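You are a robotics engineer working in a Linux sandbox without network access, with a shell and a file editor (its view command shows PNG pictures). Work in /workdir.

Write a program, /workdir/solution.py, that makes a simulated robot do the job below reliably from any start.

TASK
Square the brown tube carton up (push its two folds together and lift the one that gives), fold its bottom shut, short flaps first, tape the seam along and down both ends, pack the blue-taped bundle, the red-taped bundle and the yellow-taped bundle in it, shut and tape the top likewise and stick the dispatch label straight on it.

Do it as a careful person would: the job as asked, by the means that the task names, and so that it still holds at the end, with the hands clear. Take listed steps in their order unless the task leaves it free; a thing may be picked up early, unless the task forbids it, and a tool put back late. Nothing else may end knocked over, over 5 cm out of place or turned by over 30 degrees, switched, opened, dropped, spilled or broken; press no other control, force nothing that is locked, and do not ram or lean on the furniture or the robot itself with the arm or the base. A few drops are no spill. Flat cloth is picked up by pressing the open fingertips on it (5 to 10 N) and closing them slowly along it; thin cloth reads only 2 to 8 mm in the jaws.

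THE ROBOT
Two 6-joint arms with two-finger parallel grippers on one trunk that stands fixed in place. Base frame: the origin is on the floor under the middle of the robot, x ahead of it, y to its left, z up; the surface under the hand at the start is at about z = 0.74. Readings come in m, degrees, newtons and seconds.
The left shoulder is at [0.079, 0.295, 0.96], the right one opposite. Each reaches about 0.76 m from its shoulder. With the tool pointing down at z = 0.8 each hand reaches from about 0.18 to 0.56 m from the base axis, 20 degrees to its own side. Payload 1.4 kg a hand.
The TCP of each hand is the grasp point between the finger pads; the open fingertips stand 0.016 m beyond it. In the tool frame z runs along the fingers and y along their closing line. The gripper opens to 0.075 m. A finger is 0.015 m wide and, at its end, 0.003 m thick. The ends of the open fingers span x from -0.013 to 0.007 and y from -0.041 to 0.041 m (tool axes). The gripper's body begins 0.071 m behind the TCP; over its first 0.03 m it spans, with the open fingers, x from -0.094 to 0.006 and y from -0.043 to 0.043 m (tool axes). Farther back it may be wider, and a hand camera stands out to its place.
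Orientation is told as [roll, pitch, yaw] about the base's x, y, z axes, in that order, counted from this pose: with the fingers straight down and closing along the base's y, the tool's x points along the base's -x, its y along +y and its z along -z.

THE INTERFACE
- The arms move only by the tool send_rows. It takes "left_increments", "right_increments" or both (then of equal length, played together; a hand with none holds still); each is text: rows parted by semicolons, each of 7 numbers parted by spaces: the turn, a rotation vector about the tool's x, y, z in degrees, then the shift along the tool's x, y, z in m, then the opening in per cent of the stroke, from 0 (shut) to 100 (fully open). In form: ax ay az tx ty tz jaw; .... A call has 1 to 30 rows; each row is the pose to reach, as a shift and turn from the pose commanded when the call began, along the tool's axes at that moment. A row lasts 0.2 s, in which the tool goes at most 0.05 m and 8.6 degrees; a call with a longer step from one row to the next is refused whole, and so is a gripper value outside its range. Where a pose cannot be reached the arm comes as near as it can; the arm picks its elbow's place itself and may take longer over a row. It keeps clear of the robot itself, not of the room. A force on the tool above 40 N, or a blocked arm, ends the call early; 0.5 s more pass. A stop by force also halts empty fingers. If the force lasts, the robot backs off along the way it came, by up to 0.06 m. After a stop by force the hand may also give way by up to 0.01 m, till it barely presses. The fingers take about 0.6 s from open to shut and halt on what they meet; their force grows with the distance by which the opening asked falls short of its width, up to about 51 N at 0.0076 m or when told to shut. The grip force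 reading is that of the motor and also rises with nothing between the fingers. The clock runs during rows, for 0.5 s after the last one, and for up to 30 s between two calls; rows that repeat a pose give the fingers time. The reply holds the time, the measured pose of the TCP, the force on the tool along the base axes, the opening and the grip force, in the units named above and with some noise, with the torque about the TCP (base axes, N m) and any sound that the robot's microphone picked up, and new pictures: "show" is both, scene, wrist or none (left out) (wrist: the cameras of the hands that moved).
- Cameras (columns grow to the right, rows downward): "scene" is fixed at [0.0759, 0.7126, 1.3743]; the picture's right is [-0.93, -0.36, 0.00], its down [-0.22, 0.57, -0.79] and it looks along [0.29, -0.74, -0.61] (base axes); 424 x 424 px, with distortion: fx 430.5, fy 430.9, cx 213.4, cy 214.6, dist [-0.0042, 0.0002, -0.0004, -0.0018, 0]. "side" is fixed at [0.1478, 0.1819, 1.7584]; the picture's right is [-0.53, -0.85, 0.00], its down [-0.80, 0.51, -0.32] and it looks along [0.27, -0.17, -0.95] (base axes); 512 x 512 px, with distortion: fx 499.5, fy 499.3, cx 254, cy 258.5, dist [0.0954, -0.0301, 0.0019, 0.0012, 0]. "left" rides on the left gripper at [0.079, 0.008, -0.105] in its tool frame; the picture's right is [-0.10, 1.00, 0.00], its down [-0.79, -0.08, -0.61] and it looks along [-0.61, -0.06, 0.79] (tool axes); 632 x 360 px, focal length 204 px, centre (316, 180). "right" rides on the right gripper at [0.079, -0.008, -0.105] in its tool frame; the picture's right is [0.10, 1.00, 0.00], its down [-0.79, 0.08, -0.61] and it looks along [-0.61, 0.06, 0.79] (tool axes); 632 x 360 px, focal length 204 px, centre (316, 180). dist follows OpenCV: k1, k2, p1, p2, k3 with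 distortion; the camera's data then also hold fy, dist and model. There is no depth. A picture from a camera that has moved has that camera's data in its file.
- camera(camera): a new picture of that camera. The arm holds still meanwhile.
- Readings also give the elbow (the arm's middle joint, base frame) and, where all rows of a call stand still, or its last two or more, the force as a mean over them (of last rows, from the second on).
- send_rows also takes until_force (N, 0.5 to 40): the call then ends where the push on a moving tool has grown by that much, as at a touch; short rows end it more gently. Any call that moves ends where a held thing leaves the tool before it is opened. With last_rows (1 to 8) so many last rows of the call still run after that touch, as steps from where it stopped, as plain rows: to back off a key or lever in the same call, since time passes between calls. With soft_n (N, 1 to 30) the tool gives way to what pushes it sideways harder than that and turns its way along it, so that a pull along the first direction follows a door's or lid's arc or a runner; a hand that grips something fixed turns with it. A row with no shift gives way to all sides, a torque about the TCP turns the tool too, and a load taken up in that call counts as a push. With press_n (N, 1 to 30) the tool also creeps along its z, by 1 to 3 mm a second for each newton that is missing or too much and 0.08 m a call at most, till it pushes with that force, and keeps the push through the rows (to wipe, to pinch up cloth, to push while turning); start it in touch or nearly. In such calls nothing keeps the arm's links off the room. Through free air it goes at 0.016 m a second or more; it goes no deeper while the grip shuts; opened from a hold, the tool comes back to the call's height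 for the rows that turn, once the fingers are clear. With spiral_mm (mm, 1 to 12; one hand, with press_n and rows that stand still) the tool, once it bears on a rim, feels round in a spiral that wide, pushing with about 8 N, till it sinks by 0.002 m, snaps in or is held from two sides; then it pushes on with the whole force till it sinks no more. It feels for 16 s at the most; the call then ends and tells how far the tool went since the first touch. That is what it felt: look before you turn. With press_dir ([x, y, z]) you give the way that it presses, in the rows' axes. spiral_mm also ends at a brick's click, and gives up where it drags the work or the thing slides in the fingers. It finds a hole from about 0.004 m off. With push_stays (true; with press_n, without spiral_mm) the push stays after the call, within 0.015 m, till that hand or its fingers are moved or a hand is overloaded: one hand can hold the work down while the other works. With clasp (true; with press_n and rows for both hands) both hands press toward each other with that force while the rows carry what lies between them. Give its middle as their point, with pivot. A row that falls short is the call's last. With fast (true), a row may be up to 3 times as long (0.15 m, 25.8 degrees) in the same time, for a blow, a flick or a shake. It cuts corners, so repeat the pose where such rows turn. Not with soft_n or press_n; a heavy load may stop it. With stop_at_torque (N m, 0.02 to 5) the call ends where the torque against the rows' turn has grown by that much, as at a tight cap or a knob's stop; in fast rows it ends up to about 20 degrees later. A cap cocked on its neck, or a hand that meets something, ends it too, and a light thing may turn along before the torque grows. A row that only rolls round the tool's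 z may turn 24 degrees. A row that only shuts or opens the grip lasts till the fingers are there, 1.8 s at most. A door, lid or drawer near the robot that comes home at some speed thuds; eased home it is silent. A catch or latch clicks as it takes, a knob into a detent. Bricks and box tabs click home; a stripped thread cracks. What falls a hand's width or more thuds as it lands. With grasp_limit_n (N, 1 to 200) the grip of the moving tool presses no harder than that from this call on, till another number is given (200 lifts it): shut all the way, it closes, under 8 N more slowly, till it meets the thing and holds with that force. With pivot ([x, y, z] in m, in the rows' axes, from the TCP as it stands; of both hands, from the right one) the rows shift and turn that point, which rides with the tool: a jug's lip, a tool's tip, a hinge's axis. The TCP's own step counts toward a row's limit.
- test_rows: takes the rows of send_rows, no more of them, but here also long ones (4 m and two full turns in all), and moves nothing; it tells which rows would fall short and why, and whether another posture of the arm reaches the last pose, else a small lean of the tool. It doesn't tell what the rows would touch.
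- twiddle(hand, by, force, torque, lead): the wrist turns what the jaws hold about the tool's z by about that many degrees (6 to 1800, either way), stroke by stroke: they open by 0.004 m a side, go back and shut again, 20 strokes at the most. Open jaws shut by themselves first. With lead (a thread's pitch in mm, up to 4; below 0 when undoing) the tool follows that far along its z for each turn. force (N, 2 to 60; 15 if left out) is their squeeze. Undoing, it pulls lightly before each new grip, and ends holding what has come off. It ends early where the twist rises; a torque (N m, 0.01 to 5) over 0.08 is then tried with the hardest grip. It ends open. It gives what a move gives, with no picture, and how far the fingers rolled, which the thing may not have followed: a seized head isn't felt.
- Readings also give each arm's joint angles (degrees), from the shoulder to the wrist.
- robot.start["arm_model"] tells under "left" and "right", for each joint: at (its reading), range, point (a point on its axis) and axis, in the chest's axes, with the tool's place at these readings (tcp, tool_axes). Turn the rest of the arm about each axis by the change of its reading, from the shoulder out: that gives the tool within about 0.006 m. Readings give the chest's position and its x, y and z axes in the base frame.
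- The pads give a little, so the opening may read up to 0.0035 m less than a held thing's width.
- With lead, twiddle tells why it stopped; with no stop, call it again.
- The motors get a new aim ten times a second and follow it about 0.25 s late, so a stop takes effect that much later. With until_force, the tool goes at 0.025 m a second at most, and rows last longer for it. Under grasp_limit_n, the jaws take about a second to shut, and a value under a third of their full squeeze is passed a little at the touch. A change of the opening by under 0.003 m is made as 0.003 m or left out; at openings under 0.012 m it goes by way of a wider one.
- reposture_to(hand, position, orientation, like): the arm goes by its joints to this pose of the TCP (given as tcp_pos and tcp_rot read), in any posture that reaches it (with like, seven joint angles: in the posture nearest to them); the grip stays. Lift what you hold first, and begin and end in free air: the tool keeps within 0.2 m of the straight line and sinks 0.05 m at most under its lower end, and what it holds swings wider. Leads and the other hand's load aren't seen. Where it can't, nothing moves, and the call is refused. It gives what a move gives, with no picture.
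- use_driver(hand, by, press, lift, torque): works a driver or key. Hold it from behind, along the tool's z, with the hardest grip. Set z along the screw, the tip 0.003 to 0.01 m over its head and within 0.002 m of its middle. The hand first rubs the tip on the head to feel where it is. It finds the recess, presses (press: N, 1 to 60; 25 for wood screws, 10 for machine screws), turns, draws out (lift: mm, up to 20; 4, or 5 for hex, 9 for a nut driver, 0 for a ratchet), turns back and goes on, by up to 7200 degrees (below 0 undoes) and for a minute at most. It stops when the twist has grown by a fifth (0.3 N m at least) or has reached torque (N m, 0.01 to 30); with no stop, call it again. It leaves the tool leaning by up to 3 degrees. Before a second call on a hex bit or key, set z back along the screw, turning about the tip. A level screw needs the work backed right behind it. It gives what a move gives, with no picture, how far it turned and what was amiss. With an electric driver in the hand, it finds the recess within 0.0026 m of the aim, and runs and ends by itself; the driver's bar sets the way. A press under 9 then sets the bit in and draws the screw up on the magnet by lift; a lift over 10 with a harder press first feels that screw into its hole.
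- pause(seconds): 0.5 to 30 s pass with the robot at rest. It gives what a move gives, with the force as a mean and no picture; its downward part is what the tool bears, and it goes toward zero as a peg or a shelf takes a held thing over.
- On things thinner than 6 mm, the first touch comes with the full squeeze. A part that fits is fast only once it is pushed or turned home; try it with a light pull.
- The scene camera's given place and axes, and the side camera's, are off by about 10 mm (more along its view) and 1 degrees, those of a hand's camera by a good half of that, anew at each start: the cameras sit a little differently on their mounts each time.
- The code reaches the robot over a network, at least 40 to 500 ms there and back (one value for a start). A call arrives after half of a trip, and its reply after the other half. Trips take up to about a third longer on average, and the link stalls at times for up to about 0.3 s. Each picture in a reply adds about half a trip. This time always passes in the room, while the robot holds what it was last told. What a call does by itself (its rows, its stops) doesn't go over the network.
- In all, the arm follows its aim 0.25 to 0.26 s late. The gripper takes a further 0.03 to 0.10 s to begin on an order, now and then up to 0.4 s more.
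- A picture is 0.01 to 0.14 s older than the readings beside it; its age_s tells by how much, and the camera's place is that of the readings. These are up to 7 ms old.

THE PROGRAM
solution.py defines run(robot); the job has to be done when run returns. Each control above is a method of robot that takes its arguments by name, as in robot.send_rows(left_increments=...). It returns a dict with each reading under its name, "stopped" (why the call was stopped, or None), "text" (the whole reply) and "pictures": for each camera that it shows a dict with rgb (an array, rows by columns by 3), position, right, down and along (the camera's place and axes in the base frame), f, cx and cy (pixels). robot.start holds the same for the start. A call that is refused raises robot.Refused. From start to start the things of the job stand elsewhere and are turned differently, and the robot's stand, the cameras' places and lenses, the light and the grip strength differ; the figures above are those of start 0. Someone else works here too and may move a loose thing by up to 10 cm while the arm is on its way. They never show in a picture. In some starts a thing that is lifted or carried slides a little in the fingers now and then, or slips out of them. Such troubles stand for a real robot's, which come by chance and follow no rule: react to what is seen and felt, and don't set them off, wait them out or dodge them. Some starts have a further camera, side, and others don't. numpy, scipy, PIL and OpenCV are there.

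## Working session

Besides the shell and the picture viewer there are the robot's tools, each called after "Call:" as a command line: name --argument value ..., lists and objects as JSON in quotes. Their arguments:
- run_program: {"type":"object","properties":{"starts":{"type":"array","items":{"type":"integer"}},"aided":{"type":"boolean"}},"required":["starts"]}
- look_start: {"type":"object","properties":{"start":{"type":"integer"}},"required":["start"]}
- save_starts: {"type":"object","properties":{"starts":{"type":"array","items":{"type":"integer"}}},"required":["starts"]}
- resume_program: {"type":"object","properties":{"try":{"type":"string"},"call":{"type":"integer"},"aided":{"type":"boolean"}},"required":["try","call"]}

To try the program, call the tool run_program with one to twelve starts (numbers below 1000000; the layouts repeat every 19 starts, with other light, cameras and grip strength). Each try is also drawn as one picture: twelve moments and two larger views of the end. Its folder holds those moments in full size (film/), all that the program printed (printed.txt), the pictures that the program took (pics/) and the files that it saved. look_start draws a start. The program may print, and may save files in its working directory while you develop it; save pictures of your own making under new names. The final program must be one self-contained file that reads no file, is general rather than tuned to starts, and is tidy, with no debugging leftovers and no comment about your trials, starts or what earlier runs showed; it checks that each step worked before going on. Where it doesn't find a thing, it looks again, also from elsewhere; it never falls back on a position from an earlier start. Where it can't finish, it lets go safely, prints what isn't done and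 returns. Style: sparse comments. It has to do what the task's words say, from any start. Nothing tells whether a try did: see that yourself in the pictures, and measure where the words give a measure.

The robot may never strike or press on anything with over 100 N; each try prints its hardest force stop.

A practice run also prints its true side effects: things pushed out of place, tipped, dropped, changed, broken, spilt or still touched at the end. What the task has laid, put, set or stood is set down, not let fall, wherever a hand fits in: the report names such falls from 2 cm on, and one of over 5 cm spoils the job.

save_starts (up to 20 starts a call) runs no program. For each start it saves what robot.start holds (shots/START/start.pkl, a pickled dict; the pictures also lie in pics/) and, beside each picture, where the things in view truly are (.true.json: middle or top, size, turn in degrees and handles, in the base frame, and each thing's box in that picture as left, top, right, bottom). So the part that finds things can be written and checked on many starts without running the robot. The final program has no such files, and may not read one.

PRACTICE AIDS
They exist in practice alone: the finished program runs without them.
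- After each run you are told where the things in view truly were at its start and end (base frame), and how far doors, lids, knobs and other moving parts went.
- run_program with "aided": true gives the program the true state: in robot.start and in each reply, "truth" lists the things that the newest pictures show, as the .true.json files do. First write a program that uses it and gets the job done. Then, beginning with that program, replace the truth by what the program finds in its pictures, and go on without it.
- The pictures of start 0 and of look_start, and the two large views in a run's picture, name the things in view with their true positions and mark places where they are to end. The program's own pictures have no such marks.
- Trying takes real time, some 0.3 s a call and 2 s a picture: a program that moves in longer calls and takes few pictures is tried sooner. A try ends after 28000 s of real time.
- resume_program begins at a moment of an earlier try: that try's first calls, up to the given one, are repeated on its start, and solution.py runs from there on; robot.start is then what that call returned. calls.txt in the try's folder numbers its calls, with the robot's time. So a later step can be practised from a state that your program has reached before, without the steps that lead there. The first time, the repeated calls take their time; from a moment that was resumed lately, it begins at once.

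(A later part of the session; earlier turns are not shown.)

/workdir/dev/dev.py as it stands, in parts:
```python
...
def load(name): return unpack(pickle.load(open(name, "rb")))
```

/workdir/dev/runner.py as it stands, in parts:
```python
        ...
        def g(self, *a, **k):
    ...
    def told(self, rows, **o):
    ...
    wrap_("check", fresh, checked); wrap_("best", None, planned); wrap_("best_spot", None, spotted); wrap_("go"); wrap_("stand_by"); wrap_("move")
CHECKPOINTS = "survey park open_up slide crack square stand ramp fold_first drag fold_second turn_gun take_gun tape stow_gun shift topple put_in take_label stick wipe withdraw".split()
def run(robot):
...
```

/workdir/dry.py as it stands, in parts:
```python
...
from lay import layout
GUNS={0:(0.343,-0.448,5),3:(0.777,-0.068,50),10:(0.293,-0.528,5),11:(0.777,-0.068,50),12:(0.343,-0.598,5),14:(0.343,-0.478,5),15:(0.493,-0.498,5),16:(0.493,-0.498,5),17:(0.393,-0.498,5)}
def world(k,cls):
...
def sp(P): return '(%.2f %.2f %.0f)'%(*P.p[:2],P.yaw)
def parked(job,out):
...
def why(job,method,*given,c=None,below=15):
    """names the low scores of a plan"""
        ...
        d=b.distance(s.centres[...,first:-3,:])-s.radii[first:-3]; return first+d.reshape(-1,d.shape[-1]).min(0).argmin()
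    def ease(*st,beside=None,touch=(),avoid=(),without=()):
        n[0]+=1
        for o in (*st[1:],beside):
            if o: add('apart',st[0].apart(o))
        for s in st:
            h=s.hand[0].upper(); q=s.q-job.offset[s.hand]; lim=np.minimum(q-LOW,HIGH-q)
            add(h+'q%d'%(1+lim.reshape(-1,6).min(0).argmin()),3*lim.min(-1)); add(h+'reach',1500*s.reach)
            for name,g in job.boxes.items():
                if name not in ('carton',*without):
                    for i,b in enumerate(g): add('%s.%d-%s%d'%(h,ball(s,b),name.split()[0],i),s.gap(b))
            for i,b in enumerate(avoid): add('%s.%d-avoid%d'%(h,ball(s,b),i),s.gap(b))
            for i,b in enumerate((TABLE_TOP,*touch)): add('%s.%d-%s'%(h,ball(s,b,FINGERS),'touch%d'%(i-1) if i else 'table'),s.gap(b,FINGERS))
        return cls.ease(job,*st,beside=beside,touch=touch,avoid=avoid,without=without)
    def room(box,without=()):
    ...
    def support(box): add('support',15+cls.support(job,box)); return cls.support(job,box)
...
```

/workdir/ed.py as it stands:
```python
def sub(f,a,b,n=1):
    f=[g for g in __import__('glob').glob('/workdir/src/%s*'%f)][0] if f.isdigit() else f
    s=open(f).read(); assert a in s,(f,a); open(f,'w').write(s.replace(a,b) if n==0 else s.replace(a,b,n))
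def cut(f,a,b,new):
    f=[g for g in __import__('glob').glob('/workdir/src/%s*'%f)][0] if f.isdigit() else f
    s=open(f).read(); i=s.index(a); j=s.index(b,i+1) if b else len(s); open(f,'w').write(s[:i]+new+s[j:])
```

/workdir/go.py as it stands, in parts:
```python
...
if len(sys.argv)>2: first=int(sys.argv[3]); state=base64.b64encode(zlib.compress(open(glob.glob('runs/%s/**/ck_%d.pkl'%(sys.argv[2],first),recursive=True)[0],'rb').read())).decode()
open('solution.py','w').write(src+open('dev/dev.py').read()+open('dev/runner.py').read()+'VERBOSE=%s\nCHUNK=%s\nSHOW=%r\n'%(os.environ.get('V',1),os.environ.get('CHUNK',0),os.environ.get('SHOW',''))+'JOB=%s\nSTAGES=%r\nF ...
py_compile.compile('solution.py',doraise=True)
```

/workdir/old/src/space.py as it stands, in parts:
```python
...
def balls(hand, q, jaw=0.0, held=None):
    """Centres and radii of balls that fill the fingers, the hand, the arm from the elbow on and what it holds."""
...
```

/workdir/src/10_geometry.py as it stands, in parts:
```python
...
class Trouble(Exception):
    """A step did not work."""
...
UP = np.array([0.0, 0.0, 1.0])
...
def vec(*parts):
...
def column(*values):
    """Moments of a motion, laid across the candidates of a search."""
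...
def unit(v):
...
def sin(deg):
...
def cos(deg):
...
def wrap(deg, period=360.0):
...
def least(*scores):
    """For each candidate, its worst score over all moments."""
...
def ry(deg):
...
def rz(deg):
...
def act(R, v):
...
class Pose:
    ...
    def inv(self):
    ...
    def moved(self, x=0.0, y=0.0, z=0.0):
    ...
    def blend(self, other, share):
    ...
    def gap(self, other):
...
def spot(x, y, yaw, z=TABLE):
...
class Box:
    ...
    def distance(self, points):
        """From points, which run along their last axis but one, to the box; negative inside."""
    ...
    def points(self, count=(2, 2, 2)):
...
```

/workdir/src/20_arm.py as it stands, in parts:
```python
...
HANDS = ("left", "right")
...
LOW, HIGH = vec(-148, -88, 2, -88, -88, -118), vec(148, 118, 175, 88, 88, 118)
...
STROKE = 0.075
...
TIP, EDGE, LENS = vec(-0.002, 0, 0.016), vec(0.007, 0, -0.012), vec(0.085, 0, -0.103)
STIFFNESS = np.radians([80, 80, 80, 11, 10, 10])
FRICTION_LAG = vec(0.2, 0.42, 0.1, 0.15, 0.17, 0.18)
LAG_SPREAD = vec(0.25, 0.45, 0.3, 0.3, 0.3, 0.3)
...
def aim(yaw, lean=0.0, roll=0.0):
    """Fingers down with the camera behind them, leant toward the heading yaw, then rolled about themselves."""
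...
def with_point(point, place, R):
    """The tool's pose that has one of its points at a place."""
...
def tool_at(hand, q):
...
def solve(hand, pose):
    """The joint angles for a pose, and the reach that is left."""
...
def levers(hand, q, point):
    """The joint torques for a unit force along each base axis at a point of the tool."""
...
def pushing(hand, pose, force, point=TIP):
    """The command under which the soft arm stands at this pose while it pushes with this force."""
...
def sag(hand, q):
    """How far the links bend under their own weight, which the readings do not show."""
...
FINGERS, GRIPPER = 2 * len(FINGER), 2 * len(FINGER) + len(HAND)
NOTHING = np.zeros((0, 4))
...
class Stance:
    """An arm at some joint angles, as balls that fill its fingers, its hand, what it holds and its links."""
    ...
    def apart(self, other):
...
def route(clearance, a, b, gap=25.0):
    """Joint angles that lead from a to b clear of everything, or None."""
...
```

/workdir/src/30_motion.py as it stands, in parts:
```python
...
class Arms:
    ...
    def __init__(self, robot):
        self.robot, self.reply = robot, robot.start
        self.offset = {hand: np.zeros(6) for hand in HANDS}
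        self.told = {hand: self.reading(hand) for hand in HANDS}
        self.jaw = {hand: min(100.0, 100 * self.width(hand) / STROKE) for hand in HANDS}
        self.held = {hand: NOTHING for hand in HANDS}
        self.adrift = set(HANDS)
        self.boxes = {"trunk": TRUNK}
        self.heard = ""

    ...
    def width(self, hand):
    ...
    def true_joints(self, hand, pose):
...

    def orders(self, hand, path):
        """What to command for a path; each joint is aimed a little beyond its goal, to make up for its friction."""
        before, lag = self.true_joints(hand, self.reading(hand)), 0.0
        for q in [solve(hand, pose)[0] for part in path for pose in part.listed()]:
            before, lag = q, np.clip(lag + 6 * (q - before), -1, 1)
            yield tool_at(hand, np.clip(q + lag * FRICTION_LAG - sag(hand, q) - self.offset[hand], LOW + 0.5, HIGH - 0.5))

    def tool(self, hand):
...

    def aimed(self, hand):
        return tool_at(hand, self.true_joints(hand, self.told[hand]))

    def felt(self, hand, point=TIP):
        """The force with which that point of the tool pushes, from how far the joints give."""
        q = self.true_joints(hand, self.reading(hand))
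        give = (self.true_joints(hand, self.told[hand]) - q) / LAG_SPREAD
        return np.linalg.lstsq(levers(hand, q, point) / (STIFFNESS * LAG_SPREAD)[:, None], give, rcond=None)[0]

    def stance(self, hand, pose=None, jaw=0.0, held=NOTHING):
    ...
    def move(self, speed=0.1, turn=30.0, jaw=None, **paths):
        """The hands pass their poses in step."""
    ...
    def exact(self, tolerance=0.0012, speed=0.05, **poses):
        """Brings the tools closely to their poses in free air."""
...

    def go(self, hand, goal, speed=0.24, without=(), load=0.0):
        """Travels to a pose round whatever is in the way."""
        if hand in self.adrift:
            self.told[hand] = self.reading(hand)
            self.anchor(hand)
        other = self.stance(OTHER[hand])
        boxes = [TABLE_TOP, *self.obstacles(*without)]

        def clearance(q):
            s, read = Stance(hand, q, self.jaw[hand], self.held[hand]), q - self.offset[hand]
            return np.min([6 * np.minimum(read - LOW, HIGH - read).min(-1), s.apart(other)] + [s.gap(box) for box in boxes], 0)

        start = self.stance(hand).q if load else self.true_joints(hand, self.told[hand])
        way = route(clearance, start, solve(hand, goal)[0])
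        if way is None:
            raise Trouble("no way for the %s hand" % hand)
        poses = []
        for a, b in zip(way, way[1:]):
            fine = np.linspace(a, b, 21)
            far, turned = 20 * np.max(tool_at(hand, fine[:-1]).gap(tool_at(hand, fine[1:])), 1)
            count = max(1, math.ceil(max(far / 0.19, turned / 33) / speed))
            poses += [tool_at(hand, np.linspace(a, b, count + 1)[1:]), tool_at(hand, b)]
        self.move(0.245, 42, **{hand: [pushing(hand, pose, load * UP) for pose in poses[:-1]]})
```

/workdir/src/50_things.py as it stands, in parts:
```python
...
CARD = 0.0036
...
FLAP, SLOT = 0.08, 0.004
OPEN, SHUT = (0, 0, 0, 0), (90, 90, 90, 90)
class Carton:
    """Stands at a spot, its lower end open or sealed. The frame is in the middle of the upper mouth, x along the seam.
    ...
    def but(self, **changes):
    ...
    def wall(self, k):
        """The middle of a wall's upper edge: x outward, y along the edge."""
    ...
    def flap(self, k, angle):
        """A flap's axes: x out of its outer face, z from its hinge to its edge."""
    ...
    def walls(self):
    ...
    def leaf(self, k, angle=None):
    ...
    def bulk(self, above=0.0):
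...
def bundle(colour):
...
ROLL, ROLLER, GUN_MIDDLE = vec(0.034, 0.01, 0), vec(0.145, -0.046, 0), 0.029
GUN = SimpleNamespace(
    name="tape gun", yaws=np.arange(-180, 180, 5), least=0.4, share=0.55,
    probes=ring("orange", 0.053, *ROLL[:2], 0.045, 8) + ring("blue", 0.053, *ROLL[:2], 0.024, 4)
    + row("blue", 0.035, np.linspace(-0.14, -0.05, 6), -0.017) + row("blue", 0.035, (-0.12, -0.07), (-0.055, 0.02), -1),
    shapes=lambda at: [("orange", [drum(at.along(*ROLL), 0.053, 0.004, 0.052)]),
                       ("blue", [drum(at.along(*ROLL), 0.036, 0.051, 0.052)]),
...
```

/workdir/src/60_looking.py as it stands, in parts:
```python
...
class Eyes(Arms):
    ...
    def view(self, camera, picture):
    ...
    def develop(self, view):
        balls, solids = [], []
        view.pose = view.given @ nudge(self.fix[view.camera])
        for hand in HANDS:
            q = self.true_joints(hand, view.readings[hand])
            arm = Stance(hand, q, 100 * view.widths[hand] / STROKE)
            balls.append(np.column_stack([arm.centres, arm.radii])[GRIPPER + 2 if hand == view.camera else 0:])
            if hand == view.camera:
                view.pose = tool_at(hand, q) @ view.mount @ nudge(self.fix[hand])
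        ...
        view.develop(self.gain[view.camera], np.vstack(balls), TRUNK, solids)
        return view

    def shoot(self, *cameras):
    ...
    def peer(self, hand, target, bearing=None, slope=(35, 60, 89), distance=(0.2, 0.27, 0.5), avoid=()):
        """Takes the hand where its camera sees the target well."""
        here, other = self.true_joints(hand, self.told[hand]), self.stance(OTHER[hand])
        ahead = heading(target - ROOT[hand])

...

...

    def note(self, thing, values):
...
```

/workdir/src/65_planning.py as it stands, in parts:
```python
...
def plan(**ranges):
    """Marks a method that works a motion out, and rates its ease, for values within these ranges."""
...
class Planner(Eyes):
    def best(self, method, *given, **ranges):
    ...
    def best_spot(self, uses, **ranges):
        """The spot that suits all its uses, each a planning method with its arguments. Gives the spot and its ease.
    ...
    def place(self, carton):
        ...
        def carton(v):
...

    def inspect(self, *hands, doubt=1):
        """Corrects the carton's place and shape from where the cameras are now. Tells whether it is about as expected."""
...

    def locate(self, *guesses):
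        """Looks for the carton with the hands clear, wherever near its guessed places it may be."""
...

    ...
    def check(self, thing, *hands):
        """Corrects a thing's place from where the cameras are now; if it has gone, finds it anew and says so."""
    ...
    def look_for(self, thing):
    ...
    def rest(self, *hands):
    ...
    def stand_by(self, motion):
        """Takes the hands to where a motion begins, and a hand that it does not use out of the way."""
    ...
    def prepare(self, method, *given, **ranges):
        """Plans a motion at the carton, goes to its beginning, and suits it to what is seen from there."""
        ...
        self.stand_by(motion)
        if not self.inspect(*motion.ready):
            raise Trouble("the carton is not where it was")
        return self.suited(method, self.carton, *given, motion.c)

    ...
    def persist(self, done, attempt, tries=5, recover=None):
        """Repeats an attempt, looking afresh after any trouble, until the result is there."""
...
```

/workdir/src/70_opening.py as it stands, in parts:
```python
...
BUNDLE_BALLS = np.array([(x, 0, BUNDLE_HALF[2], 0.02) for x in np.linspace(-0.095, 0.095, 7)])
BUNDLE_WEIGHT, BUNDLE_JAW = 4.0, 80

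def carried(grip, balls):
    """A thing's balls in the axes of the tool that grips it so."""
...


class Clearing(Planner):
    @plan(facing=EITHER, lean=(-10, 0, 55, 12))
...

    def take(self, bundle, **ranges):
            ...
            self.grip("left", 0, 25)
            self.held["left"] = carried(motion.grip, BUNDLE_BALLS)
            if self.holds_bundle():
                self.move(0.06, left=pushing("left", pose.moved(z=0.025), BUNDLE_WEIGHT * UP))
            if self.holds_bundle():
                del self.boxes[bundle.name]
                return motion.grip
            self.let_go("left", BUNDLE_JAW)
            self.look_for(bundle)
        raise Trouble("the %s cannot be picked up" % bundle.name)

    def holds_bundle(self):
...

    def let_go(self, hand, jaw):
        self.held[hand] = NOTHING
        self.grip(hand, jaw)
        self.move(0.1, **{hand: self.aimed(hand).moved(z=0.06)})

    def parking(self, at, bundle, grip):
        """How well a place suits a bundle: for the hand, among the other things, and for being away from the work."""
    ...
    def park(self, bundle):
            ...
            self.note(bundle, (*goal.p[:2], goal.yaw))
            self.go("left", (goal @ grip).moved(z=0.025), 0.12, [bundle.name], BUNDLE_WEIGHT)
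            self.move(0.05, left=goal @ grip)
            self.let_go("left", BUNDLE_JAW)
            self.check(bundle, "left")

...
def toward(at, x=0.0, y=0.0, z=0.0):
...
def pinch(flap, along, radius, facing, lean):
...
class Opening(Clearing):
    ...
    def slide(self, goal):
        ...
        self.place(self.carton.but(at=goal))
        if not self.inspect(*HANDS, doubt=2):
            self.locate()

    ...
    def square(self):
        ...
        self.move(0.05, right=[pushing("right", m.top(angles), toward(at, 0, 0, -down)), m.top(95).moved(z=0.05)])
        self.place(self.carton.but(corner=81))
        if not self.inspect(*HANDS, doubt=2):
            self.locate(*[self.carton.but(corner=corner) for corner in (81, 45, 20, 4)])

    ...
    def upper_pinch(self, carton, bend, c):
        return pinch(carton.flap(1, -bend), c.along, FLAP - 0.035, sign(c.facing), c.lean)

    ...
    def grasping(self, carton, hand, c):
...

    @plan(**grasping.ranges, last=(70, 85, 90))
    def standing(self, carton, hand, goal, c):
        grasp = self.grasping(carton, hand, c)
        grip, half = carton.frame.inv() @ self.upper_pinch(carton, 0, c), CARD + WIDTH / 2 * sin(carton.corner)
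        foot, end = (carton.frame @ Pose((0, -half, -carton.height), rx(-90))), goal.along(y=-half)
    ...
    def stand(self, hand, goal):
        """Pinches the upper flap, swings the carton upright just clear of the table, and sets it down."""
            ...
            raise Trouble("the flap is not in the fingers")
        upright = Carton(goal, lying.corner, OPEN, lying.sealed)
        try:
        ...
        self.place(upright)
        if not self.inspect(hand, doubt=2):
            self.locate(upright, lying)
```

```bash
cd /workdir; python3 - <<'E'
from ed import *
sub('30','''        self.held = {hand: NOTHING for hand in HANDS}
''','''        self.held = {hand: NOTHING for hand in HANDS}
        self.load = {hand: (0.0, TIP) for hand in HANDS}
''')
sub('30','''    def orders(self, hand, path):''','''    def hold(self, hand, grip=Pose(), balls=NOTHING, weight=0.0):
        """Notes what the hand carries: the tool's pose and some balls, both in the thing's axes."""
        self.held[hand] = np.column_stack([grip.inv() @ balls[:, :3], balls[:, 3]])
        self.load[hand] = (weight, grip.inv() @ vec(0, 0, 0.025))

    def give(self, hand, q):
        weight, middle = self.load[hand]
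        return act(levers(hand, q, middle), weight * UP) / STIFFNESS

    def orders(self, hand, path):''')
sub('30','''np.clip(q + lag * FRICTION_LAG - sag(hand, q) - self.offset[hand], LOW + 0.5, HIGH - 0.5))''',
 '''np.clip(q + lag * FRICTION_LAG + self.give(hand, q) - sag(hand, q) - self.offset[hand], LOW + 0.5, HIGH - 0.5))''')
sub('30','''    def aimed(self, hand):
        return tool_at(hand, self.true_joints(hand, self.told[hand]))
''','''    def aimed_joints(self, hand):
        q = self.true_joints(hand, self.told[hand])
        return q - self.give(hand, q)

    def aimed(self, hand):
        return tool_at(hand, self.aimed_joints(hand))
''')
sub('30','''        give = (self.true_joints(hand, self.told[hand]) - q) / LAG_SPREAD''','''        give = (self.aimed_joints(hand) - q) / LAG_SPREAD''')
sub('30','without=(), load=0.0):','without=()):')
sub('30','''        start = self.stance(hand).q if load else self.true_joints(hand, self.told[hand])
        way = route(clearance, start, solve(hand, goal)[0])''','''        way = route(clearance, self.stance(hand).q, solve(hand, goal)[0])''')
sub('30','''[pushing(hand, pose, load * UP) for pose in poses[:-1]]''','''poses[:-1]''')
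sub('30','''        poses = []
        for a, b in zip(way, way[1:]):''','''        poses, speed = [], min(speed, 0.15) if self.load[hand][0] else speed
        for a, b in zip(way, way[1:]):''')
sub('60','self.true_joints(hand, self.told[hand])','self.aimed_joints(hand)',0)
sub('60','''            arm = Stance(hand, q, 100 * view.widths[hand] / STROKE)
            balls.append(np.column_stack([arm.centres, arm.radii])[GRIPPER + 2 if hand == view.camera else 0:])''',
'''            arm = Stance(hand, q, 100 * view.widths[hand] / STROKE, self.held[hand])
            balls.append(np.column_stack([arm.centres, arm.radii])[GRIPPER if hand == view.camera else 0:])''')
cut('70','def carried(grip','class Clearing','')
sub('70','''            self.held["left"] = carried(motion.grip, BUNDLE_BALLS)
            if self.holds_bundle():
                self.move(0.06, left=pushing("left", pose.moved(z=0.025), BUNDLE_WEIGHT * UP))''','''            if self.holds_bundle():
                self.hold("left", motion.grip, BUNDLE_BALLS, BUNDLE_WEIGHT)
                self.move(0.06, left=pose.moved(z=0.025))''')
sub('70','''    def let_go(self, hand, jaw):
        self.held[hand] = NOTHING
        self.grip(hand, jaw)
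        self.move(0.1, **{hand: self.aimed(hand).moved(z=0.06)})
''','''    def set_down(self, hand, pose, jaw):
        """Lowers what the hand holds from just above its place, and lets go."""
        self.move(0.05, **{hand: pose.moved(z=0.006)})
        self.hold(hand)
        self.move(0.05, **{hand: pose})
        self.grip(hand, jaw)

    def let_go(self, hand, jaw):
        self.set_down(hand, self.tool(hand), jaw)
        self.move(0.1, **{hand: self.aimed(hand).moved(z=0.06)})
''')
sub('70','''            self.go("left", (goal @ grip).moved(z=0.025), 0.12, [bundle.name], BUNDLE_WEIGHT)
            self.move(0.05, left=goal @ grip)
            self.let_go("left", BUNDLE_JAW)
''','''            self.go("left", (goal @ grip).moved(z=0.025), 0.12, [bundle.name])
            self.set_down("left", goal @ grip, BUNDLE_JAW)
            self.move(0.1, left=(goal @ grip).moved(z=0.06))
''')
sub('70','''            self.let_go("left", BUNDLE_JAW)
            self.look_for(bundle)''','''            self.set_down("left", pose, BUNDLE_JAW)
            self.move(0.1, left=pose.moved(z=0.06))
            self.look_for(bundle)''')
cut('70','    def let_go(self','    def parking(self','')
sub('70','corner=81','corner=88',0); sub('70','(81, 45, 20, 4)','(88, 45, 20, 4)')
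sub('70','''        if not self.inspect(*HANDS, doubt=2):
            self.locate(*[self.carton.but(corner=corner) for corner in (88, 45, 20, 4)])''','''        self.review(HANDS, *[self.carton.but(corner=corner) for corner in (45, 20, 4)])''')
sub('70','''        if not self.inspect(*HANDS, doubt=2):
            self.locate()''','''        self.review(HANDS)''',0)
sub('70','''        if not self.inspect(hand, doubt=2):
            self.locate(upright, lying)''','''        self.review([hand], lying)''')
cut('65','    def inspect(self','    def locate(','''    def inspect(self, hands, doubt=1):
        """Corrects the carton's place and shape from where the cameras are now. Tells whether they show it about as expected."""
        fit = self.fit(self.carton, self.shoot(*hands, *self.fixed), doubt, (20, 10, 5, 3))
        if fit.share > 0.6:
            self.place(fit.carton)
        return fit.share > 0.6

    def review(self, hands, *others):
        """Sees what has become of the carton: what was expected, or else one of the others."""
        if not self.inspect(hands, 2):
            self.locate(self.carton, *others)

''')
sub('65','''        if not self.inspect(*motion.ready):
            raise''','''        expected = self.carton
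        if not self.inspect(motion.ready) or expected.at.gap(self.carton.at)[0] > 0.02:
            raise''')
# standing: either end
cut('70','    @plan(**grasping.ranges, last','        grasp = self.grasping','''    @plan(**grasping.ranges, last=(70, 85, 90))
    def standing(self, carton, hand, goal, c):
        goal = goal.turned(rz(180.0 * (np.abs(wrap(goal.yaw - carton.at.yaw - 30)) > 90)))
''')
sub('70','upright = Carton(goal, lying.corner, OPEN, lying.sealed)','upright = Carton(goal, min(lying.corner, 90), OPEN, lying.sealed)')
sub('70','''FLAP - 0.035, sign''','''FLAP - 0.035, sign''')
open('src/80_closing.py','w').write('''

# ---------------------------------------------------------------- folding the flaps

# The carton's x points left or toward the robot's left, so flap 0 is the left short one and flap 3 the far long one.
CREASED, TRAPPED, LIDDED = (50, 0, 45, 0), (75, 0, 75, 40), (80, 52, 80, 52)
FLAP_STAGES = (OPEN, (0, 0, 50, 0), CREASED, TRAPPED, LIDDED, SHUT)


class Folding(Opening):
    @plan(swing=(-20, 0, 20), lean=(66, 72, 76), along=(-0.02, 0, 0.02))
    def creasing(self, carton, k, c):
        hand, R = "left" if k else "right", carton.wall(k).R @ aim(c.swing, c.lean)

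        def edge(angle):
            return with_point(EDGE, carton.flap(k, angle) @ vec(0, c.along, FLAP - 0.002), R)

        arm = self.stance(hand, edge(column(0, 0, 40, 80)).moved(z=column(0.04, 0, 0, 0)))
        ease = least(self.ease(arm), 10 + self.ease(arm, avoid=[*carton.walls(), carton.leaf(1), carton.leaf(3)]))
        return SimpleNamespace(ease=ease, hand=hand, edge=edge, ready={hand: (edge(carton.flaps[k]).moved(z=0.04), 0)})

    def crease(self, k):
        """From across the carton, the fingers' sloping edge bears down on a short flap, which slides inward along it."""
        m = self.prepare(self.creasing, k)
        hand, first = m.hand, self.carton.flaps[k]
        angles = np.linspace(first, 82, 9)
        down = m.edge(angles)
        self.move(0.1, **{hand: m.edge(first).moved(z=0.008)})
        self.move(0.05, **{hand: pushing(hand, down, np.interp(angles - first, (0, 10, 35), (3, 5, 7))[:, None] * down.R[:, 0], EDGE)})
        self.move(0.1, **{hand: [m.edge(vec(65, 45, 25)), m.edge(10).moved(z=0.04)]})
        self.place(self.carton.but(flaps=[50 if n == k else angle for n, angle in enumerate(self.carton.flaps)]))
        self.review([hand], *self.stages())

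    def stages(self):
        return [self.carton.but(flaps=flaps) for flaps in FLAP_STAGES]

    def far_pinch(self, carton, angle, c):
        return pinch(carton.flap(3, angle), c.along, 0.058, -1, c.lean)

    @plan(lean=(54, 74, 86), along=(0.075, 0.088, 0.1))
    def dragging(self, carton, goal, c):
        on_way = carton.but(at=carton.at.blend(goal, column(0.25, 0.5, 0.75, 1)))
        arm = self.stance("left", self.far_pinch(on_way, 50, c))
        leaving = self.far_pinch(carton.but(at=goal), column(60, 42, 42), c).along(z=column(0, 0, -0.06))
        ease = least(self.ease(arm), self.ease(self.stance("left", leaving, 30)), self.room(on_way.bulk(0.06)), self.support(on_way.bulk()) + 5)
        return SimpleNamespace(ease=ease)

    @plan(**dragging.ranges, swing=(-5, 0, 15))
    def trapping(self, carton, c):
        def across(angle, lean, out=0.0):
            return with_point(LENS, carton.flap(2, angle).moved(z=CARD) @ vec(0.002 + out, -0.015, 0.058), carton.frame.R @ aim(c.swing, lean))

        away = across(90, 46).moved(*np.moveaxis(toward(carton.at, column(0, -0.05), column(0.015, 0.03), column(0.03, 0.1)), -1, 0))
        right = self.stance("right", across(column(40, 70, 100, 100), column(72, 78, 40, 40), column(0.035, 0, 0, 0)))
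        left = self.stance("left", self.far_pinch(carton, column(0, 0, 0, 40), c).moved(z=column(0.045, 0, 0, 0)))
        ease = least(self.ease(left, right) + 5, self.ease(self.stance("right", away)), self.ease(self.stance("left", self.far_pinch(carton, 80, c))))
        return SimpleNamespace(ease=ease, across=across, away=away, ready={
            "right": (across(carton.flaps[2] - 8, 72, 0.03), 0), "left": (self.far_pinch(carton, carton.flaps[3], c).along(z=-0.015).moved(z=0.045), 40)})

    @plan(**trapping.ranges)
    def folding(self, carton, goal, c):
        m = self.trapping(carton, c)
        m.ease = least(m.ease, self.dragging(carton, goal, c).ease)
        return m

    def roll(self, c, angles, down=7.0):
        self.move(0.05, 20, left=pushing("left", self.far_pinch(self.carton, vec(*angles), c), -np.reshape(down, (-1, 1)) * UP))

    def pinches(self, hand):
        if not 0.001 < self.width(hand) < 0.006:
            raise Trouble("the flap is not in the fingers")

    def trap(self, goal):
        """The right hand holds both short flaps down while the left rolls the far long flap over them, and keeps hold of it."""
        m = self.prepare(self.folding, goal)
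        first = self.carton.flaps[3]
        self.move(0.06, left=self.far_pinch(self.carton, first, m.c))
        self.grip("left", 0)
        self.pinches("left")
        angles, leans, forces = np.array([(40, 72, 0), (55, 75, 3), (70, 78, 4), (85, 78, 4), (90, 62, 4), (95, 46, 5), (100, 40, 5)], float).T
        self.move(0.05, 20, right=pushing("right", m.across(angles, leans), -forces[:, None] * self.carton.flap(2, angles).R[..., 0], LENS))
        self.roll(m.c, np.linspace(first, 40, 5))
        self.move(0.1, right=m.away)
        self.roll(m.c, (50, 60, 70, 80, 80))
        self.roll(m.c, (65, 50), (5, 2.5))
        self.place(self.carton.but(flaps=(80, 0, 80, 50)))
        self.pinches("left")
        return m.c

    def drag(self, goal, c):
        """The left hand draws the carton along by the flap that it pinches."""
        self.rest("right")
        for _ in range(3):
            far, turned = self.carton.at.gap(goal)
            if far < 0.008 and turned < 3:
                break
            on_way = self.carton.but(at=self.carton.at.blend(goal, np.linspace(0, 1, 9)))
            pull = 5.0 * self.carton.sealed * unit(goal.p - self.carton.at.p) * min(1.0, far / 0.01)
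            self.move(0.06, 20, left=[pushing("left", self.far_pinch(on_way, 50, c), pull - 2.5 * UP), pushing("left", self.far_pinch(self.carton.but(at=goal), 50, c), -2.5 * UP)])
            self.pinches("left")
            at = self.tool("left") @ (self.carton.at.inv() @ self.far_pinch(self.carton, 50, c)).inv()
            pivot = self.carton.at.inv() @ (self.far_pinch(self.carton, 50, c) @ TIP)
            self.place(self.carton.but(at=spot(*(self.tool("left") @ TIP - rz(at.yaw) @ pivot)[:2], at.yaw)))
            if not self.inspect(HANDS, 1.5):
                raise Trouble("the carton has not followed")

    @plan(near_at=(-0.06, 0, 0.06, 2), near_swing=(-50, 0, 50), near_lean=(35, 55, 70), far_at=(0, 0.06, 0.09, 2), far_swing=(-20, 30, 80), far_lean=(30, 55, 70))
    def lidding(self, carton, c):
        def face(k, angle, out=0.0):
            along, swing, lean = (c.near_at, c.near_swing, c.near_lean) if k == 1 else (c.far_at, c.far_swing, c.far_lean)
            return with_point(TIP, carton.flap(k, angle) @ vec(0.006 + out, along, 0.066), carton.wall(k).R @ aim(180 + swing, lean))

        right = self.stance("right", face(1, column(0, 45, 90, 90, 90), column(0.03, 0, 0, 0, 0)))
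        left = self.stance("left", face(3, column(20, 20, 38, 60, 90), column(0, 0, 0.03, 0, 0)))
        pinching = self.stance("left", self.far_pinch(carton, 60, SimpleNamespace(along=0.088, lean=74)))
        ease = least(self.ease(right, left, touch=carton.walls()), right.apart(pinching))
        return SimpleNamespace(ease=ease, face=face)

    def press_flap(self, m, k, first):
        hand, angles = "right" if k == 1 else "left", np.append(np.linspace(first, 90, 7), 90)
        force = np.append(np.interp(angles[:-1], (first, first + 10, 70), (3, 5, 7)), 10)[:, None] * self.carton.flap(k, angles).R[..., 0]
        self.go(hand, m.face(k, first, 0.03))
        self.move(0.05, **{hand: [m.face(k, first, 0.004), pushing(hand, m.face(k, angles), -force)]})
        self.place(self.carton.but(flaps=[90 if n in (0, 2, k) else angle for n, angle in enumerate(self.carton.flaps)]))

    def lid(self, c):
        """Each long flap is pressed flat once; after that they rest half shut."""
        m = self.best(self.lidding, self.carton)
        if m.ease < 0:
            raise Trouble("there is no room for the arms")
        self.roll(c, (50, 60))
        self.press_flap(m, 1, self.carton.flaps[1])
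        self.roll(c, (55, 42), (4, 0))
        self.grip("left", 30)
        self.move(0.08, left=self.far_pinch(self.carton, 42, c).along(z=-0.06))
        self.grip("left", 0)
        self.place(self.carton.but(flaps=(90, 90, 90, 38)))
        self.press_flap(m, 3, 38)
        self.move(0.08, left=m.face(3, vec(80, 60, 40, 20)), right=m.face(1, vec(80, 60, 40, 20)))
        self.place(self.carton.but(flaps=LIDDED))
        self.review(HANDS, *self.stages())

    def folding_uses(self, carton):
        return [(self.creasing, carton, 2), (self.creasing, carton, 0), (self.trapping, carton)]


# ---------------------------------------------------------------- taping

GUN_BALLS = np.array([(x, -0.017, GUN_MIDDLE, 0.02) for x in (-0.138, -0.105)] + [(0.1, -0.025, GUN_MIDDLE, 0.031), (0.14, -0.043, GUN_MIDDLE, 0.028)]
                     + [(0.028 + 0.03 * cos(a), 0.007 + 0.03 * sin(a), GUN_MIDDLE, 0.03) for a in range(0, 360, 72)])
GUN_WEIGHT, GUN_JAW, NOSE = 4.9, 70, ROLLER + GUN_MIDDLE * UP
GUN_UPRIGHT = np.array([[-1.0, 0, 0], [0, 0, 1], [0, 1, 0]])

# The roller's way: place along the seam, height, the gun's tilt, and the push along and down.
UP_THE_END = np.array([(-0.134, -0.055, 75, 5, 0), (-0.134, -0.005, 75, 5, 0), (-0.131, 0.009, 75, 3, 3), (-0.122, 0.013, 72, 0, 5), (-0.03, 0.013, 70, 0, 5)])
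ALONG_THE_TOP = np.array([(0.04, 0.013, 55, 0, 5), (0.11, 0.013, 35, 0, 5), (0.118, 0.015, 30, 0, 4), (0.124, 0.013, 30, 0, 3), (0.128, 0.008, 30, 0, 2)])
DOWN_THE_END = np.array([(0.128, 0, 30, 0, 1), (0.126, -0.006, 30, -2, 0), (0.124, -0.012, 30, -5, 0), (0.124, -0.025, 30, -6, 0), (0.124, -0.055, 30, -6, 0)])
CUT = np.array([(0.124, -0.055, 44, -5, 0), (0.124, -0.055, 57, -5, 0)])


def gun_grip(backward, lean, along=-0.061):
    return Pose(vec(along, -0.017, GUN_MIDDLE - 0.006), aim(180 * backward, lean))


class Taping(Folding):
    @plan(along=(-0.1, -0.062, -0.06, 8), lean=(-10, 10, 50))
    def turning(self, at, goal, c):
        grip, on_way = gun_grip(False, c.lean, c.along), at.blend(goal, column(0, 0, 0.33, 0.66, 1, 1))
        arm = self.stance("right", on_way.moved(z=column(0.06, 0, 0.025, 0.025, 0, 0.06)) @ grip, GUN_JAW)
        boxes = GUN.boxes(at.blend(goal, column(0.33, 0.66, 1)))
        clear = [8 + 1000 * least(self.carton.bulk(FLAP).distance(box.points((3, 2, 1))).min(-1)) for box in boxes]
        ease = least(self.ease(arm, avoid=self.boxes["carton"], without=[GUN.name]) + 5, *clear, *[self.room(box, [GUN.name]) for box in boxes],
                     self.support(Box(goal, (-0.06, -0.04, 0), (0.1, 0.05, 0))))
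        return SimpleNamespace(ease=ease, grip=grip, ready={"right": ((at @ grip).moved(z=0.06), GUN_JAW)})

    @plan(lean=(-12, 0, 12))
    def wielding(self, at, c):
        grip = gun_grip(True, c.lean)
        arm = self.stance("right", at.moved(z=column(0.1, 0)) @ grip, GUN_JAW)
        ease = self.ease(arm, avoid=self.boxes["carton"], without=[GUN.name])
        return SimpleNamespace(ease=ease, grip=grip, ready={"right": ((at @ grip).moved(z=0.06), GUN_JAW)})

    def holds_gun(self):
        return 0.017 < self.width("right") < 0.026

    def lift_gun(self, method, *given, **ranges):
        for _ in range(4):
            motion = self.best(method, self.at[GUN.name], *given, **ranges)
            self.stand_by(motion)
            if not self.check(GUN, "right"):
                continue
            pose = self.at[GUN.name] @ motion.grip
            self.move(0.08, right=[pose.moved(z=0.04), pose.moved(z=0.01)])
            self.exact(0.0015, right=pose)
            self.grip("right", 0)
            if self.holds_gun():
                self.hold("right", motion.grip, GUN_BALLS, GUN_WEIGHT)
                self.move(0.06, right=pose.moved(z=0.025))
            if self.holds_gun():
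                del self.boxes[GUN.name]
                return motion.grip
            self.set_down("right", pose, GUN_JAW)
            self.move(0.1, right=pose.moved(z=0.06))
            self.look_for(GUN)
        raise Trouble("the tape gun cannot be picked up")

    def lay_gun(self, goal, grip):
        self.set_down("right", goal @ grip, GUN_JAW)
        self.move(0.1, right=(goal @ grip).moved(z=0.06))
        self.note(GUN, (*goal.p[:2], goal.yaw))
        self.check(GUN, "right")

    def turn_gun(self, goal):
        grip = self.lift_gun(self.turning, goal)
        self.move(0.08, right=self.at[GUN.name].blend(goal, np.linspace(0, 1, 5)).moved(z=0.025) @ grip)
        self.lay_gun(goal, grip)

    def take_gun(self, lean):
        """Taping needs the hand the other way round on the handle than the gun's place allows, so it is turned first."""
        if self.best(self.wielding, self.at[GUN.name], lean=(lean, lean, lean)).ease < 8:
            at, held = self.at[GUN.name], plan(lean=(lean, lean, lean))(lambda at, c: self.wielding(at, c))
            x, y, yaw = *at.p[:2], at.yaw
            self.turn_gun(self.best_spot(lambda goal: [(self.turning, at, goal), (held, goal)], x=(0.22, x, 0.7), y=(-0.65, y, 0), yaw=(20, 65, 150))[0])
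        return self.lift_gun(self.wielding, lean=(lean, lean, lean))

    @plan(lean=(-12, 0, 12), astride_swing=(-25, 0, 25), astride_lean=(30, 45, 72), aside_at=(-0.01, 0.02, 0.05), aside_swing=(-15, 30, 75), aside_lean=(30, 50, 72))
    def taping(self, carton, c):
        frame, grip = carton.frame, gun_grip(True, c.lean)
        held = np.column_stack([gun_grip(True, np.mean(c.lean)).inv() @ GUN_BALLS[:, :3], GUN_BALLS[:, 3]])

        def gun(x, z, tilt):
            return frame @ with_point(NOSE, vec(x, 0, z), ry(-np.asarray(tilt)) @ GUN_UPRIGHT) @ grip

        def astride(z):
            return frame @ with_point(TIP, vec(0.085, 0, z), aim(180 + c.astride_swing, c.astride_lean))

        def aside(z):
            return frame @ with_point(TIP, vec(c.aside_at, -0.066, z), aim(90 + c.aside_swing, c.aside_lean))

        early = self.stance("right", gun(column(-0.175, -0.134, -0.122, -0.03), column(0, -0.055, 0.013, 0.013), column(75, 75, 72, 70)), 29, held)
        late = self.stance("right", gun(column(-0.03, 0.04, 0.128, 0.134, 0.134, 0.165), column(0.013, 0.013, 0.013, -0.055, -0.055, -0.05), column(70, 55, 30, 30, 57, 57)), 29, held)
        ease = least(self.ease(early, self.stance("left", astride(column(0.08, 0.005, 0.005, 0.03)), 50)),
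                     self.ease(late, self.stance("left", aside(column(0.04, 0, 0, 0, 0, 0)))))
        return SimpleNamespace(ease=ease, gun=gun, astride=astride, aside=aside, roller=grip.inv() @ NOSE,
                               ready={"right": (gun(-0.175, 0, 75), 0), "left": (astride(0.08), 65)})

    def draw(self, m, way, speed=0.03):
        x, z, tilt, along, down = way.T
        self.move(speed, 15, right=pushing("right", m.gun(x, z, tilt), toward(self.carton.at, along, 0, -down), m.roller))

    def tape(self):
        """The left hand holds the long flaps down, then the carton, while the right draws the gun up, along and down."""
        lean = self.best(self.taping, self.carton).c.lean
        grip = self.take_gun(lean)
        m = self.prepare(self.taping, lean=lean)
        self.move(0.06, left=[m.astride(0.047), pushing("left", m.astride(0.03), -8 * UP)])
        for z, down, jaw in ((0.015, 13, 45), (0.005, 18, 35)):
            self.move(0.05, jaw={"left": jaw}, left=pushing("left", m.astride(z), -down * UP))
        self.move(0.08, right=[m.gun(-0.16, -0.055, 75), m.gun(-0.142, -0.055, 75)])
        self.heard = ""
        self.draw(m, UP_THE_END)
        self.move(0.1, left=[pushing("left", m.astride(0.005), -10 * UP), m.astride(0.01), m.astride(0.05)])
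        self.move(0.15, jaw={"left": 0}, left=m.aside(0.04))
        self.move(0.08, left=[m.aside(0.005), pushing("left", m.aside(0.002), -20 * UP)])
        self.draw(m, ALONG_THE_TOP, 0.04)
        self.draw(m, DOWN_THE_END, 0.02)
        self.draw(m, CUT)
        self.move(0.05, right=m.gun(0.17, -0.05, 57))
        self.move(0.1, left=[m.aside(0.005), m.aside(0.05)])
        self.place(self.carton.but(flaps=SHUT))
        self.rest("left")
        goal = self.at[GUN.name]
        self.go("right", (goal @ grip).moved(z=0.05))
        self.lay_gun(goal, grip)
        self.review(["left"], *self.stages())

    def taping_spot(self, carton):
        def uses(at):
            there = carton.but(at=at)
            return [(self.taping, there), (self.lidding, there), (self.dragging, carton, at)]

        return self.best_spot(uses, x=(0.28, 0.44, 0.62), y=(-0.32, -0.04, 0.25), yaw=(100, 145, 185))

    def shut(self):
        for k in (2, 0):
            if self.carton.flaps[k] < 25:
                return self.crease(k)
        goal = self.taping_spot(self.carton)[0]
        c = self.trap(goal)
        self.drag(goal, c)
        self.lid(c)

    def folding_spot(self, lying, hand, *more):
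        def uses(at):
            upright = Carton(at, 90, OPEN, lying.sealed)
            return [*self.folding_uses(upright), (self.standing, lying, hand, at), *[(method, upright) for method in more]]

        return self.best_spot(uses, x=(0.28, 0.39, 0.58), y=(-0.2, 0.02, 0.25), yaw=(65, 90, 125))

    def stand_up(self, *more):
        self.stand("right", self.folding_spot(self.carton, "right", *more)[0])

    def close(self):
        self.persist(lambda: self.carton.flaps[1] > 35, self.shut, 7, lambda: self.locate(*self.stages()))
''')
E
cat > t2.py <<'E'
from dry import *
from multiprocessing import Pool
def one(k):
    t=time.time(); job=world(k,Taping); out=[]; parked(job,out); c=job.carton; out=[]
    if min(job.best(job.cracking,c).ease,job.best(job.squaring,c).ease)<12:
        goal,better=job.best_spot(lambda at:[(job.cracking,c.but(at=at)),(job.squaring,c.but(at=at)),(job.grasping,c.but(at=at,corner=88),'right')],x=(0.25,c.at.p[0],0.6),y=(-0.25,c.at.p[1],0.35),yaw=(c.at.yaw-50,c.at.yaw,c.at.yaw+50))
        c=c.but(at=goal); out.append('sq %s %.0f'%(sp(goal),better))
    c=c.but(corner=88); job.place(c)
    at,e=job.folding_spot(c,'right'); u=Carton(at); out.append('fold %s %.0f %.0fs'%(sp(at),e,time.time()-t))
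    if e<12: out+=['\n  '+why(job,*x) for x in job.folding_uses(u)+[(job.standing,c,'right',at)]]
    for u in (u,u.but(sealed=True)):
        job.place(u); at,e=job.taping_spot(u); v=u.but(at=at,flaps=LIDDED); out.append('\n tape %s %.0f %.0fs'%(sp(at),e,time.time()-t))
        if e<12: out+=['\n  '+why(job,*x) for x in [(job.taping,v),(job.lidding,v),(job.dragging,u,at)]]
        job.place(v); g=job.at[GUN.name]
        if not u.sealed:
            goal,e=job.best_spot(lambda goal:[(job.turning,g,goal),(job.wielding,goal)],x=(0.22,g.p[0],0.7),y=(-0.65,g.p[1],0),yaw=(20,65,150)); out.append('gun %s %.0f'%(sp(goal),e))
            if e<12: out+=['\n  '+why(job,*x) for x in [(job.turning,g,goal),(job.wielding,goal)]]
            job.note(GUN,(*goal.p[:2],goal.yaw))
    return '%d '%k+' '.join(out)
if __name__=='__main__':
    for s in Pool(2).imap(one,[int(a) for a in sys.argv[1:]] or range(19)): print(s,flush=True)
E
sed -i 's/10:(0.293,-0.528,5)/10:(0.343,-0.498,5)/; s/3:(0.777,-0.068,50)/3:(0.784,-0.093,53)/' dry.py
export OMP_NUM_THREADS=1; time python3 t2.py 5 10
```

```text
5 sq (0.47 -0.07 -96) 12 fold (0.40 -0.00 86) 38 21s 
 tape (0.50 -0.07 150) 43 31s gun (0.45 -0.48 65) 71 
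 tape (0.49 -0.04 141) 28 48s
10 sq (0.35 0.18 -97) 12 fold (0.41 -0.01 86) 34 21s 
 tape (0.35 -0.18 121) 21 31s gun (0.28 -0.49 57) 55 
 tape (0.35 -0.16 114) 17 49s
real	0m49.316s
user	1m23.289s
sys	0m9.837s
```

```bash
cd /workdir; python3 - <<'E'
from ed import *
sub('dev/runner.py','CHECKPOINTS = "survey park open_up slide crack square stand ramp fold_first drag fold_second turn_gun take_gun tape stow_gun shift topple put_in take_label stick wipe withdraw".split()','CHECKPOINTS = "survey park open_up slide crack square stand crease trap lid turn_gun tape shift topple put_in stick wipe withdraw drag lay_gun".split()')
E
python3 go.py 'stand_up;close;tape' 098_start5 324
```

```text
(no output)
```

Call:
resume_program --try "098_start5" --call 324 --aided true

```text
start 5: the program ran to its end; ended at 748 s after 111 calls; force stops 0; side effects: none; picture: runs/099_start5/film.png
truly, at the start (base frame, m): brown tube carton middle [0.46, -0.09, 0.742], turned -90.0 degrees; blue-taped bundle middle [0.435, 0.068, 0.758], turned 86.0 degrees; brown tube carton inside top [0.415, -0.09, 0.823], turned -90.0 degrees; red-taped bundle middle [0.426, 0.141, 0.758], turned -94.0 degrees; yellow-taped bundle middle [0.574, 0.281, 0.758], turned -51.0 degrees; dispatch label middle [0.685, -0.3, 0.815], turned -90.0 degrees; brown tube carton front bottom flap middle [0.369, -0.09, 0.742], turned to 0.0 degrees (shut 90.0, open 0.0); brown tube carton left bottom flap middle [0.373, -0.05, 0.748], turned to 0.0 degrees (shut 90.0, open 0.0); brown tube carton back bottom flap middle [0.369, -0.25, 0.751], turned to 0.0 degrees (shut 90.0, open 0.0); brown tube carton left wall middle [0.46, -0.05, 0.748], turned to 2.0 degrees (shut 90.0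, open 0.0); brown tube carton back wall middle [0.46, -0.25, 0.751], turned to 178.0 degrees (shut 90.0, open 0.0); brown tube carton front top flap middle [0.551, -0.09, 0.742], turned to 0.0 degrees (shut 90.0, open 0.0); brown tube carton left top flap middle [0.547, -0.05, 0.748], turned to 0.0 degrees (shut 90.0, open 0.0); brown tube carton back top flap middle [0.551, -0.25, 0.751], turned to 0.0 degrees (shut 90.0, open 0.0); leaflet middle [0.0, 0.799, 0.873], turned 0.0 degrees
truly, at the end (base frame, m): brown tube carton middle [0.493, -0.056, 0.871], turned -16.0 degrees; blue-taped bundle middle [0.296, 0.533, 0.758], turned 47.0 degrees; brown tube carton inside top [0.516, 0.023, 0.916], turned -16.0 degrees; red-taped bundle middle [0.363, 0.569, 0.758], turned 46.0 degrees; yellow-taped bundle middle [0.398, 0.655, 0.758], turned 46.0 degrees; dispatch label middle [0.685, -0.3, 0.815], turned -90.0 degrees; brown tube carton front bottom flap middle [0.493, -0.056, 0.963], turned to -0.4 degrees (shut 90.0, open 0.0); brown tube carton left bottom flap middle [0.436, 0.048, 0.919], turned to 88.6 degrees (shut 90.0, open 0.0); brown tube carton back bottom flap middle [0.526, 0.078, 0.954], turned to 38.9 degrees (shut 90.0, open 0.0); brown tube carton left wall middle [0.396, 0.058, 0.871], turned to 92.2 degrees (shut 90.0, open 0.0); brown tube carton right bottom flap middle [0.591, -0.001, 0.923], turned to 83.3 degrees (shut 90.0, open 0.0); brown tube carton front top flap middle [0.493, -0.056, 0.78], turned to -0.0 degrees (shut 90.0, open 0.0); brown tube carton back wall middle [0.533, 0.103, 0.871], turned to 87.8 degrees (shut 90.0, open 0.0); brown tube carton right wall middle [0.63, -0.011, 0.871], turned to 92.2 degrees (shut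 90.0, open 0.0); brown tube carton left top flap middle [0.396, 0.058, 0.784], turned to -0.0 degrees (shut 90.0, open 0.0); brown tube carton right top flap middle [0.63, -0.011, 0.784], turned to -0.0 degrees (shut 90.0, open 0.0)
truly, parts that move: brown tube carton front bottom flap turns from 90 (shut) to 0 (open) degrees: 0 at the start, -1.4 to 3.2 on the way, -0.4 at the end; brown tube carton left bottom flap turns from 90 (shut) to 0 (open) degrees: 0 at the start, 0 to 135.1 on the way, 88.6 at the end; brown tube carton back bottom flap turns from 90 (shut) to 0 (open) degrees: 0 at the start, -10.2 to 79.9 on the way, 38.9 at the end; brown tube carton left wall turns from 90 (shut) to 0 (open) degrees: 2 at the start, 2 to 135 on the way, 92.2 at the end; brown tube carton back wall turns from 90 (shut) to 0 (open) degrees: 178 at the start, 45 to 178 on the way, 87.8 at the end; brown tube carton front top flap turns from 90 (shut) to 0 (open) degrees: 0 at the start, -6.4 to 2.8 on the way, -0 at the end; brown tube carton left top flap turns from 90 (shut) to 0 (open) degrees: 0 at the start, 0 to 0 on the way, -0 at the end; brown tube carton back top flap turns from 90 (shut) to 0 (open) degrees: 0 at the start, -0.5 to 13.3 on the way, 2.1 at the end
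TROUBLE close there is no room for the arms
```

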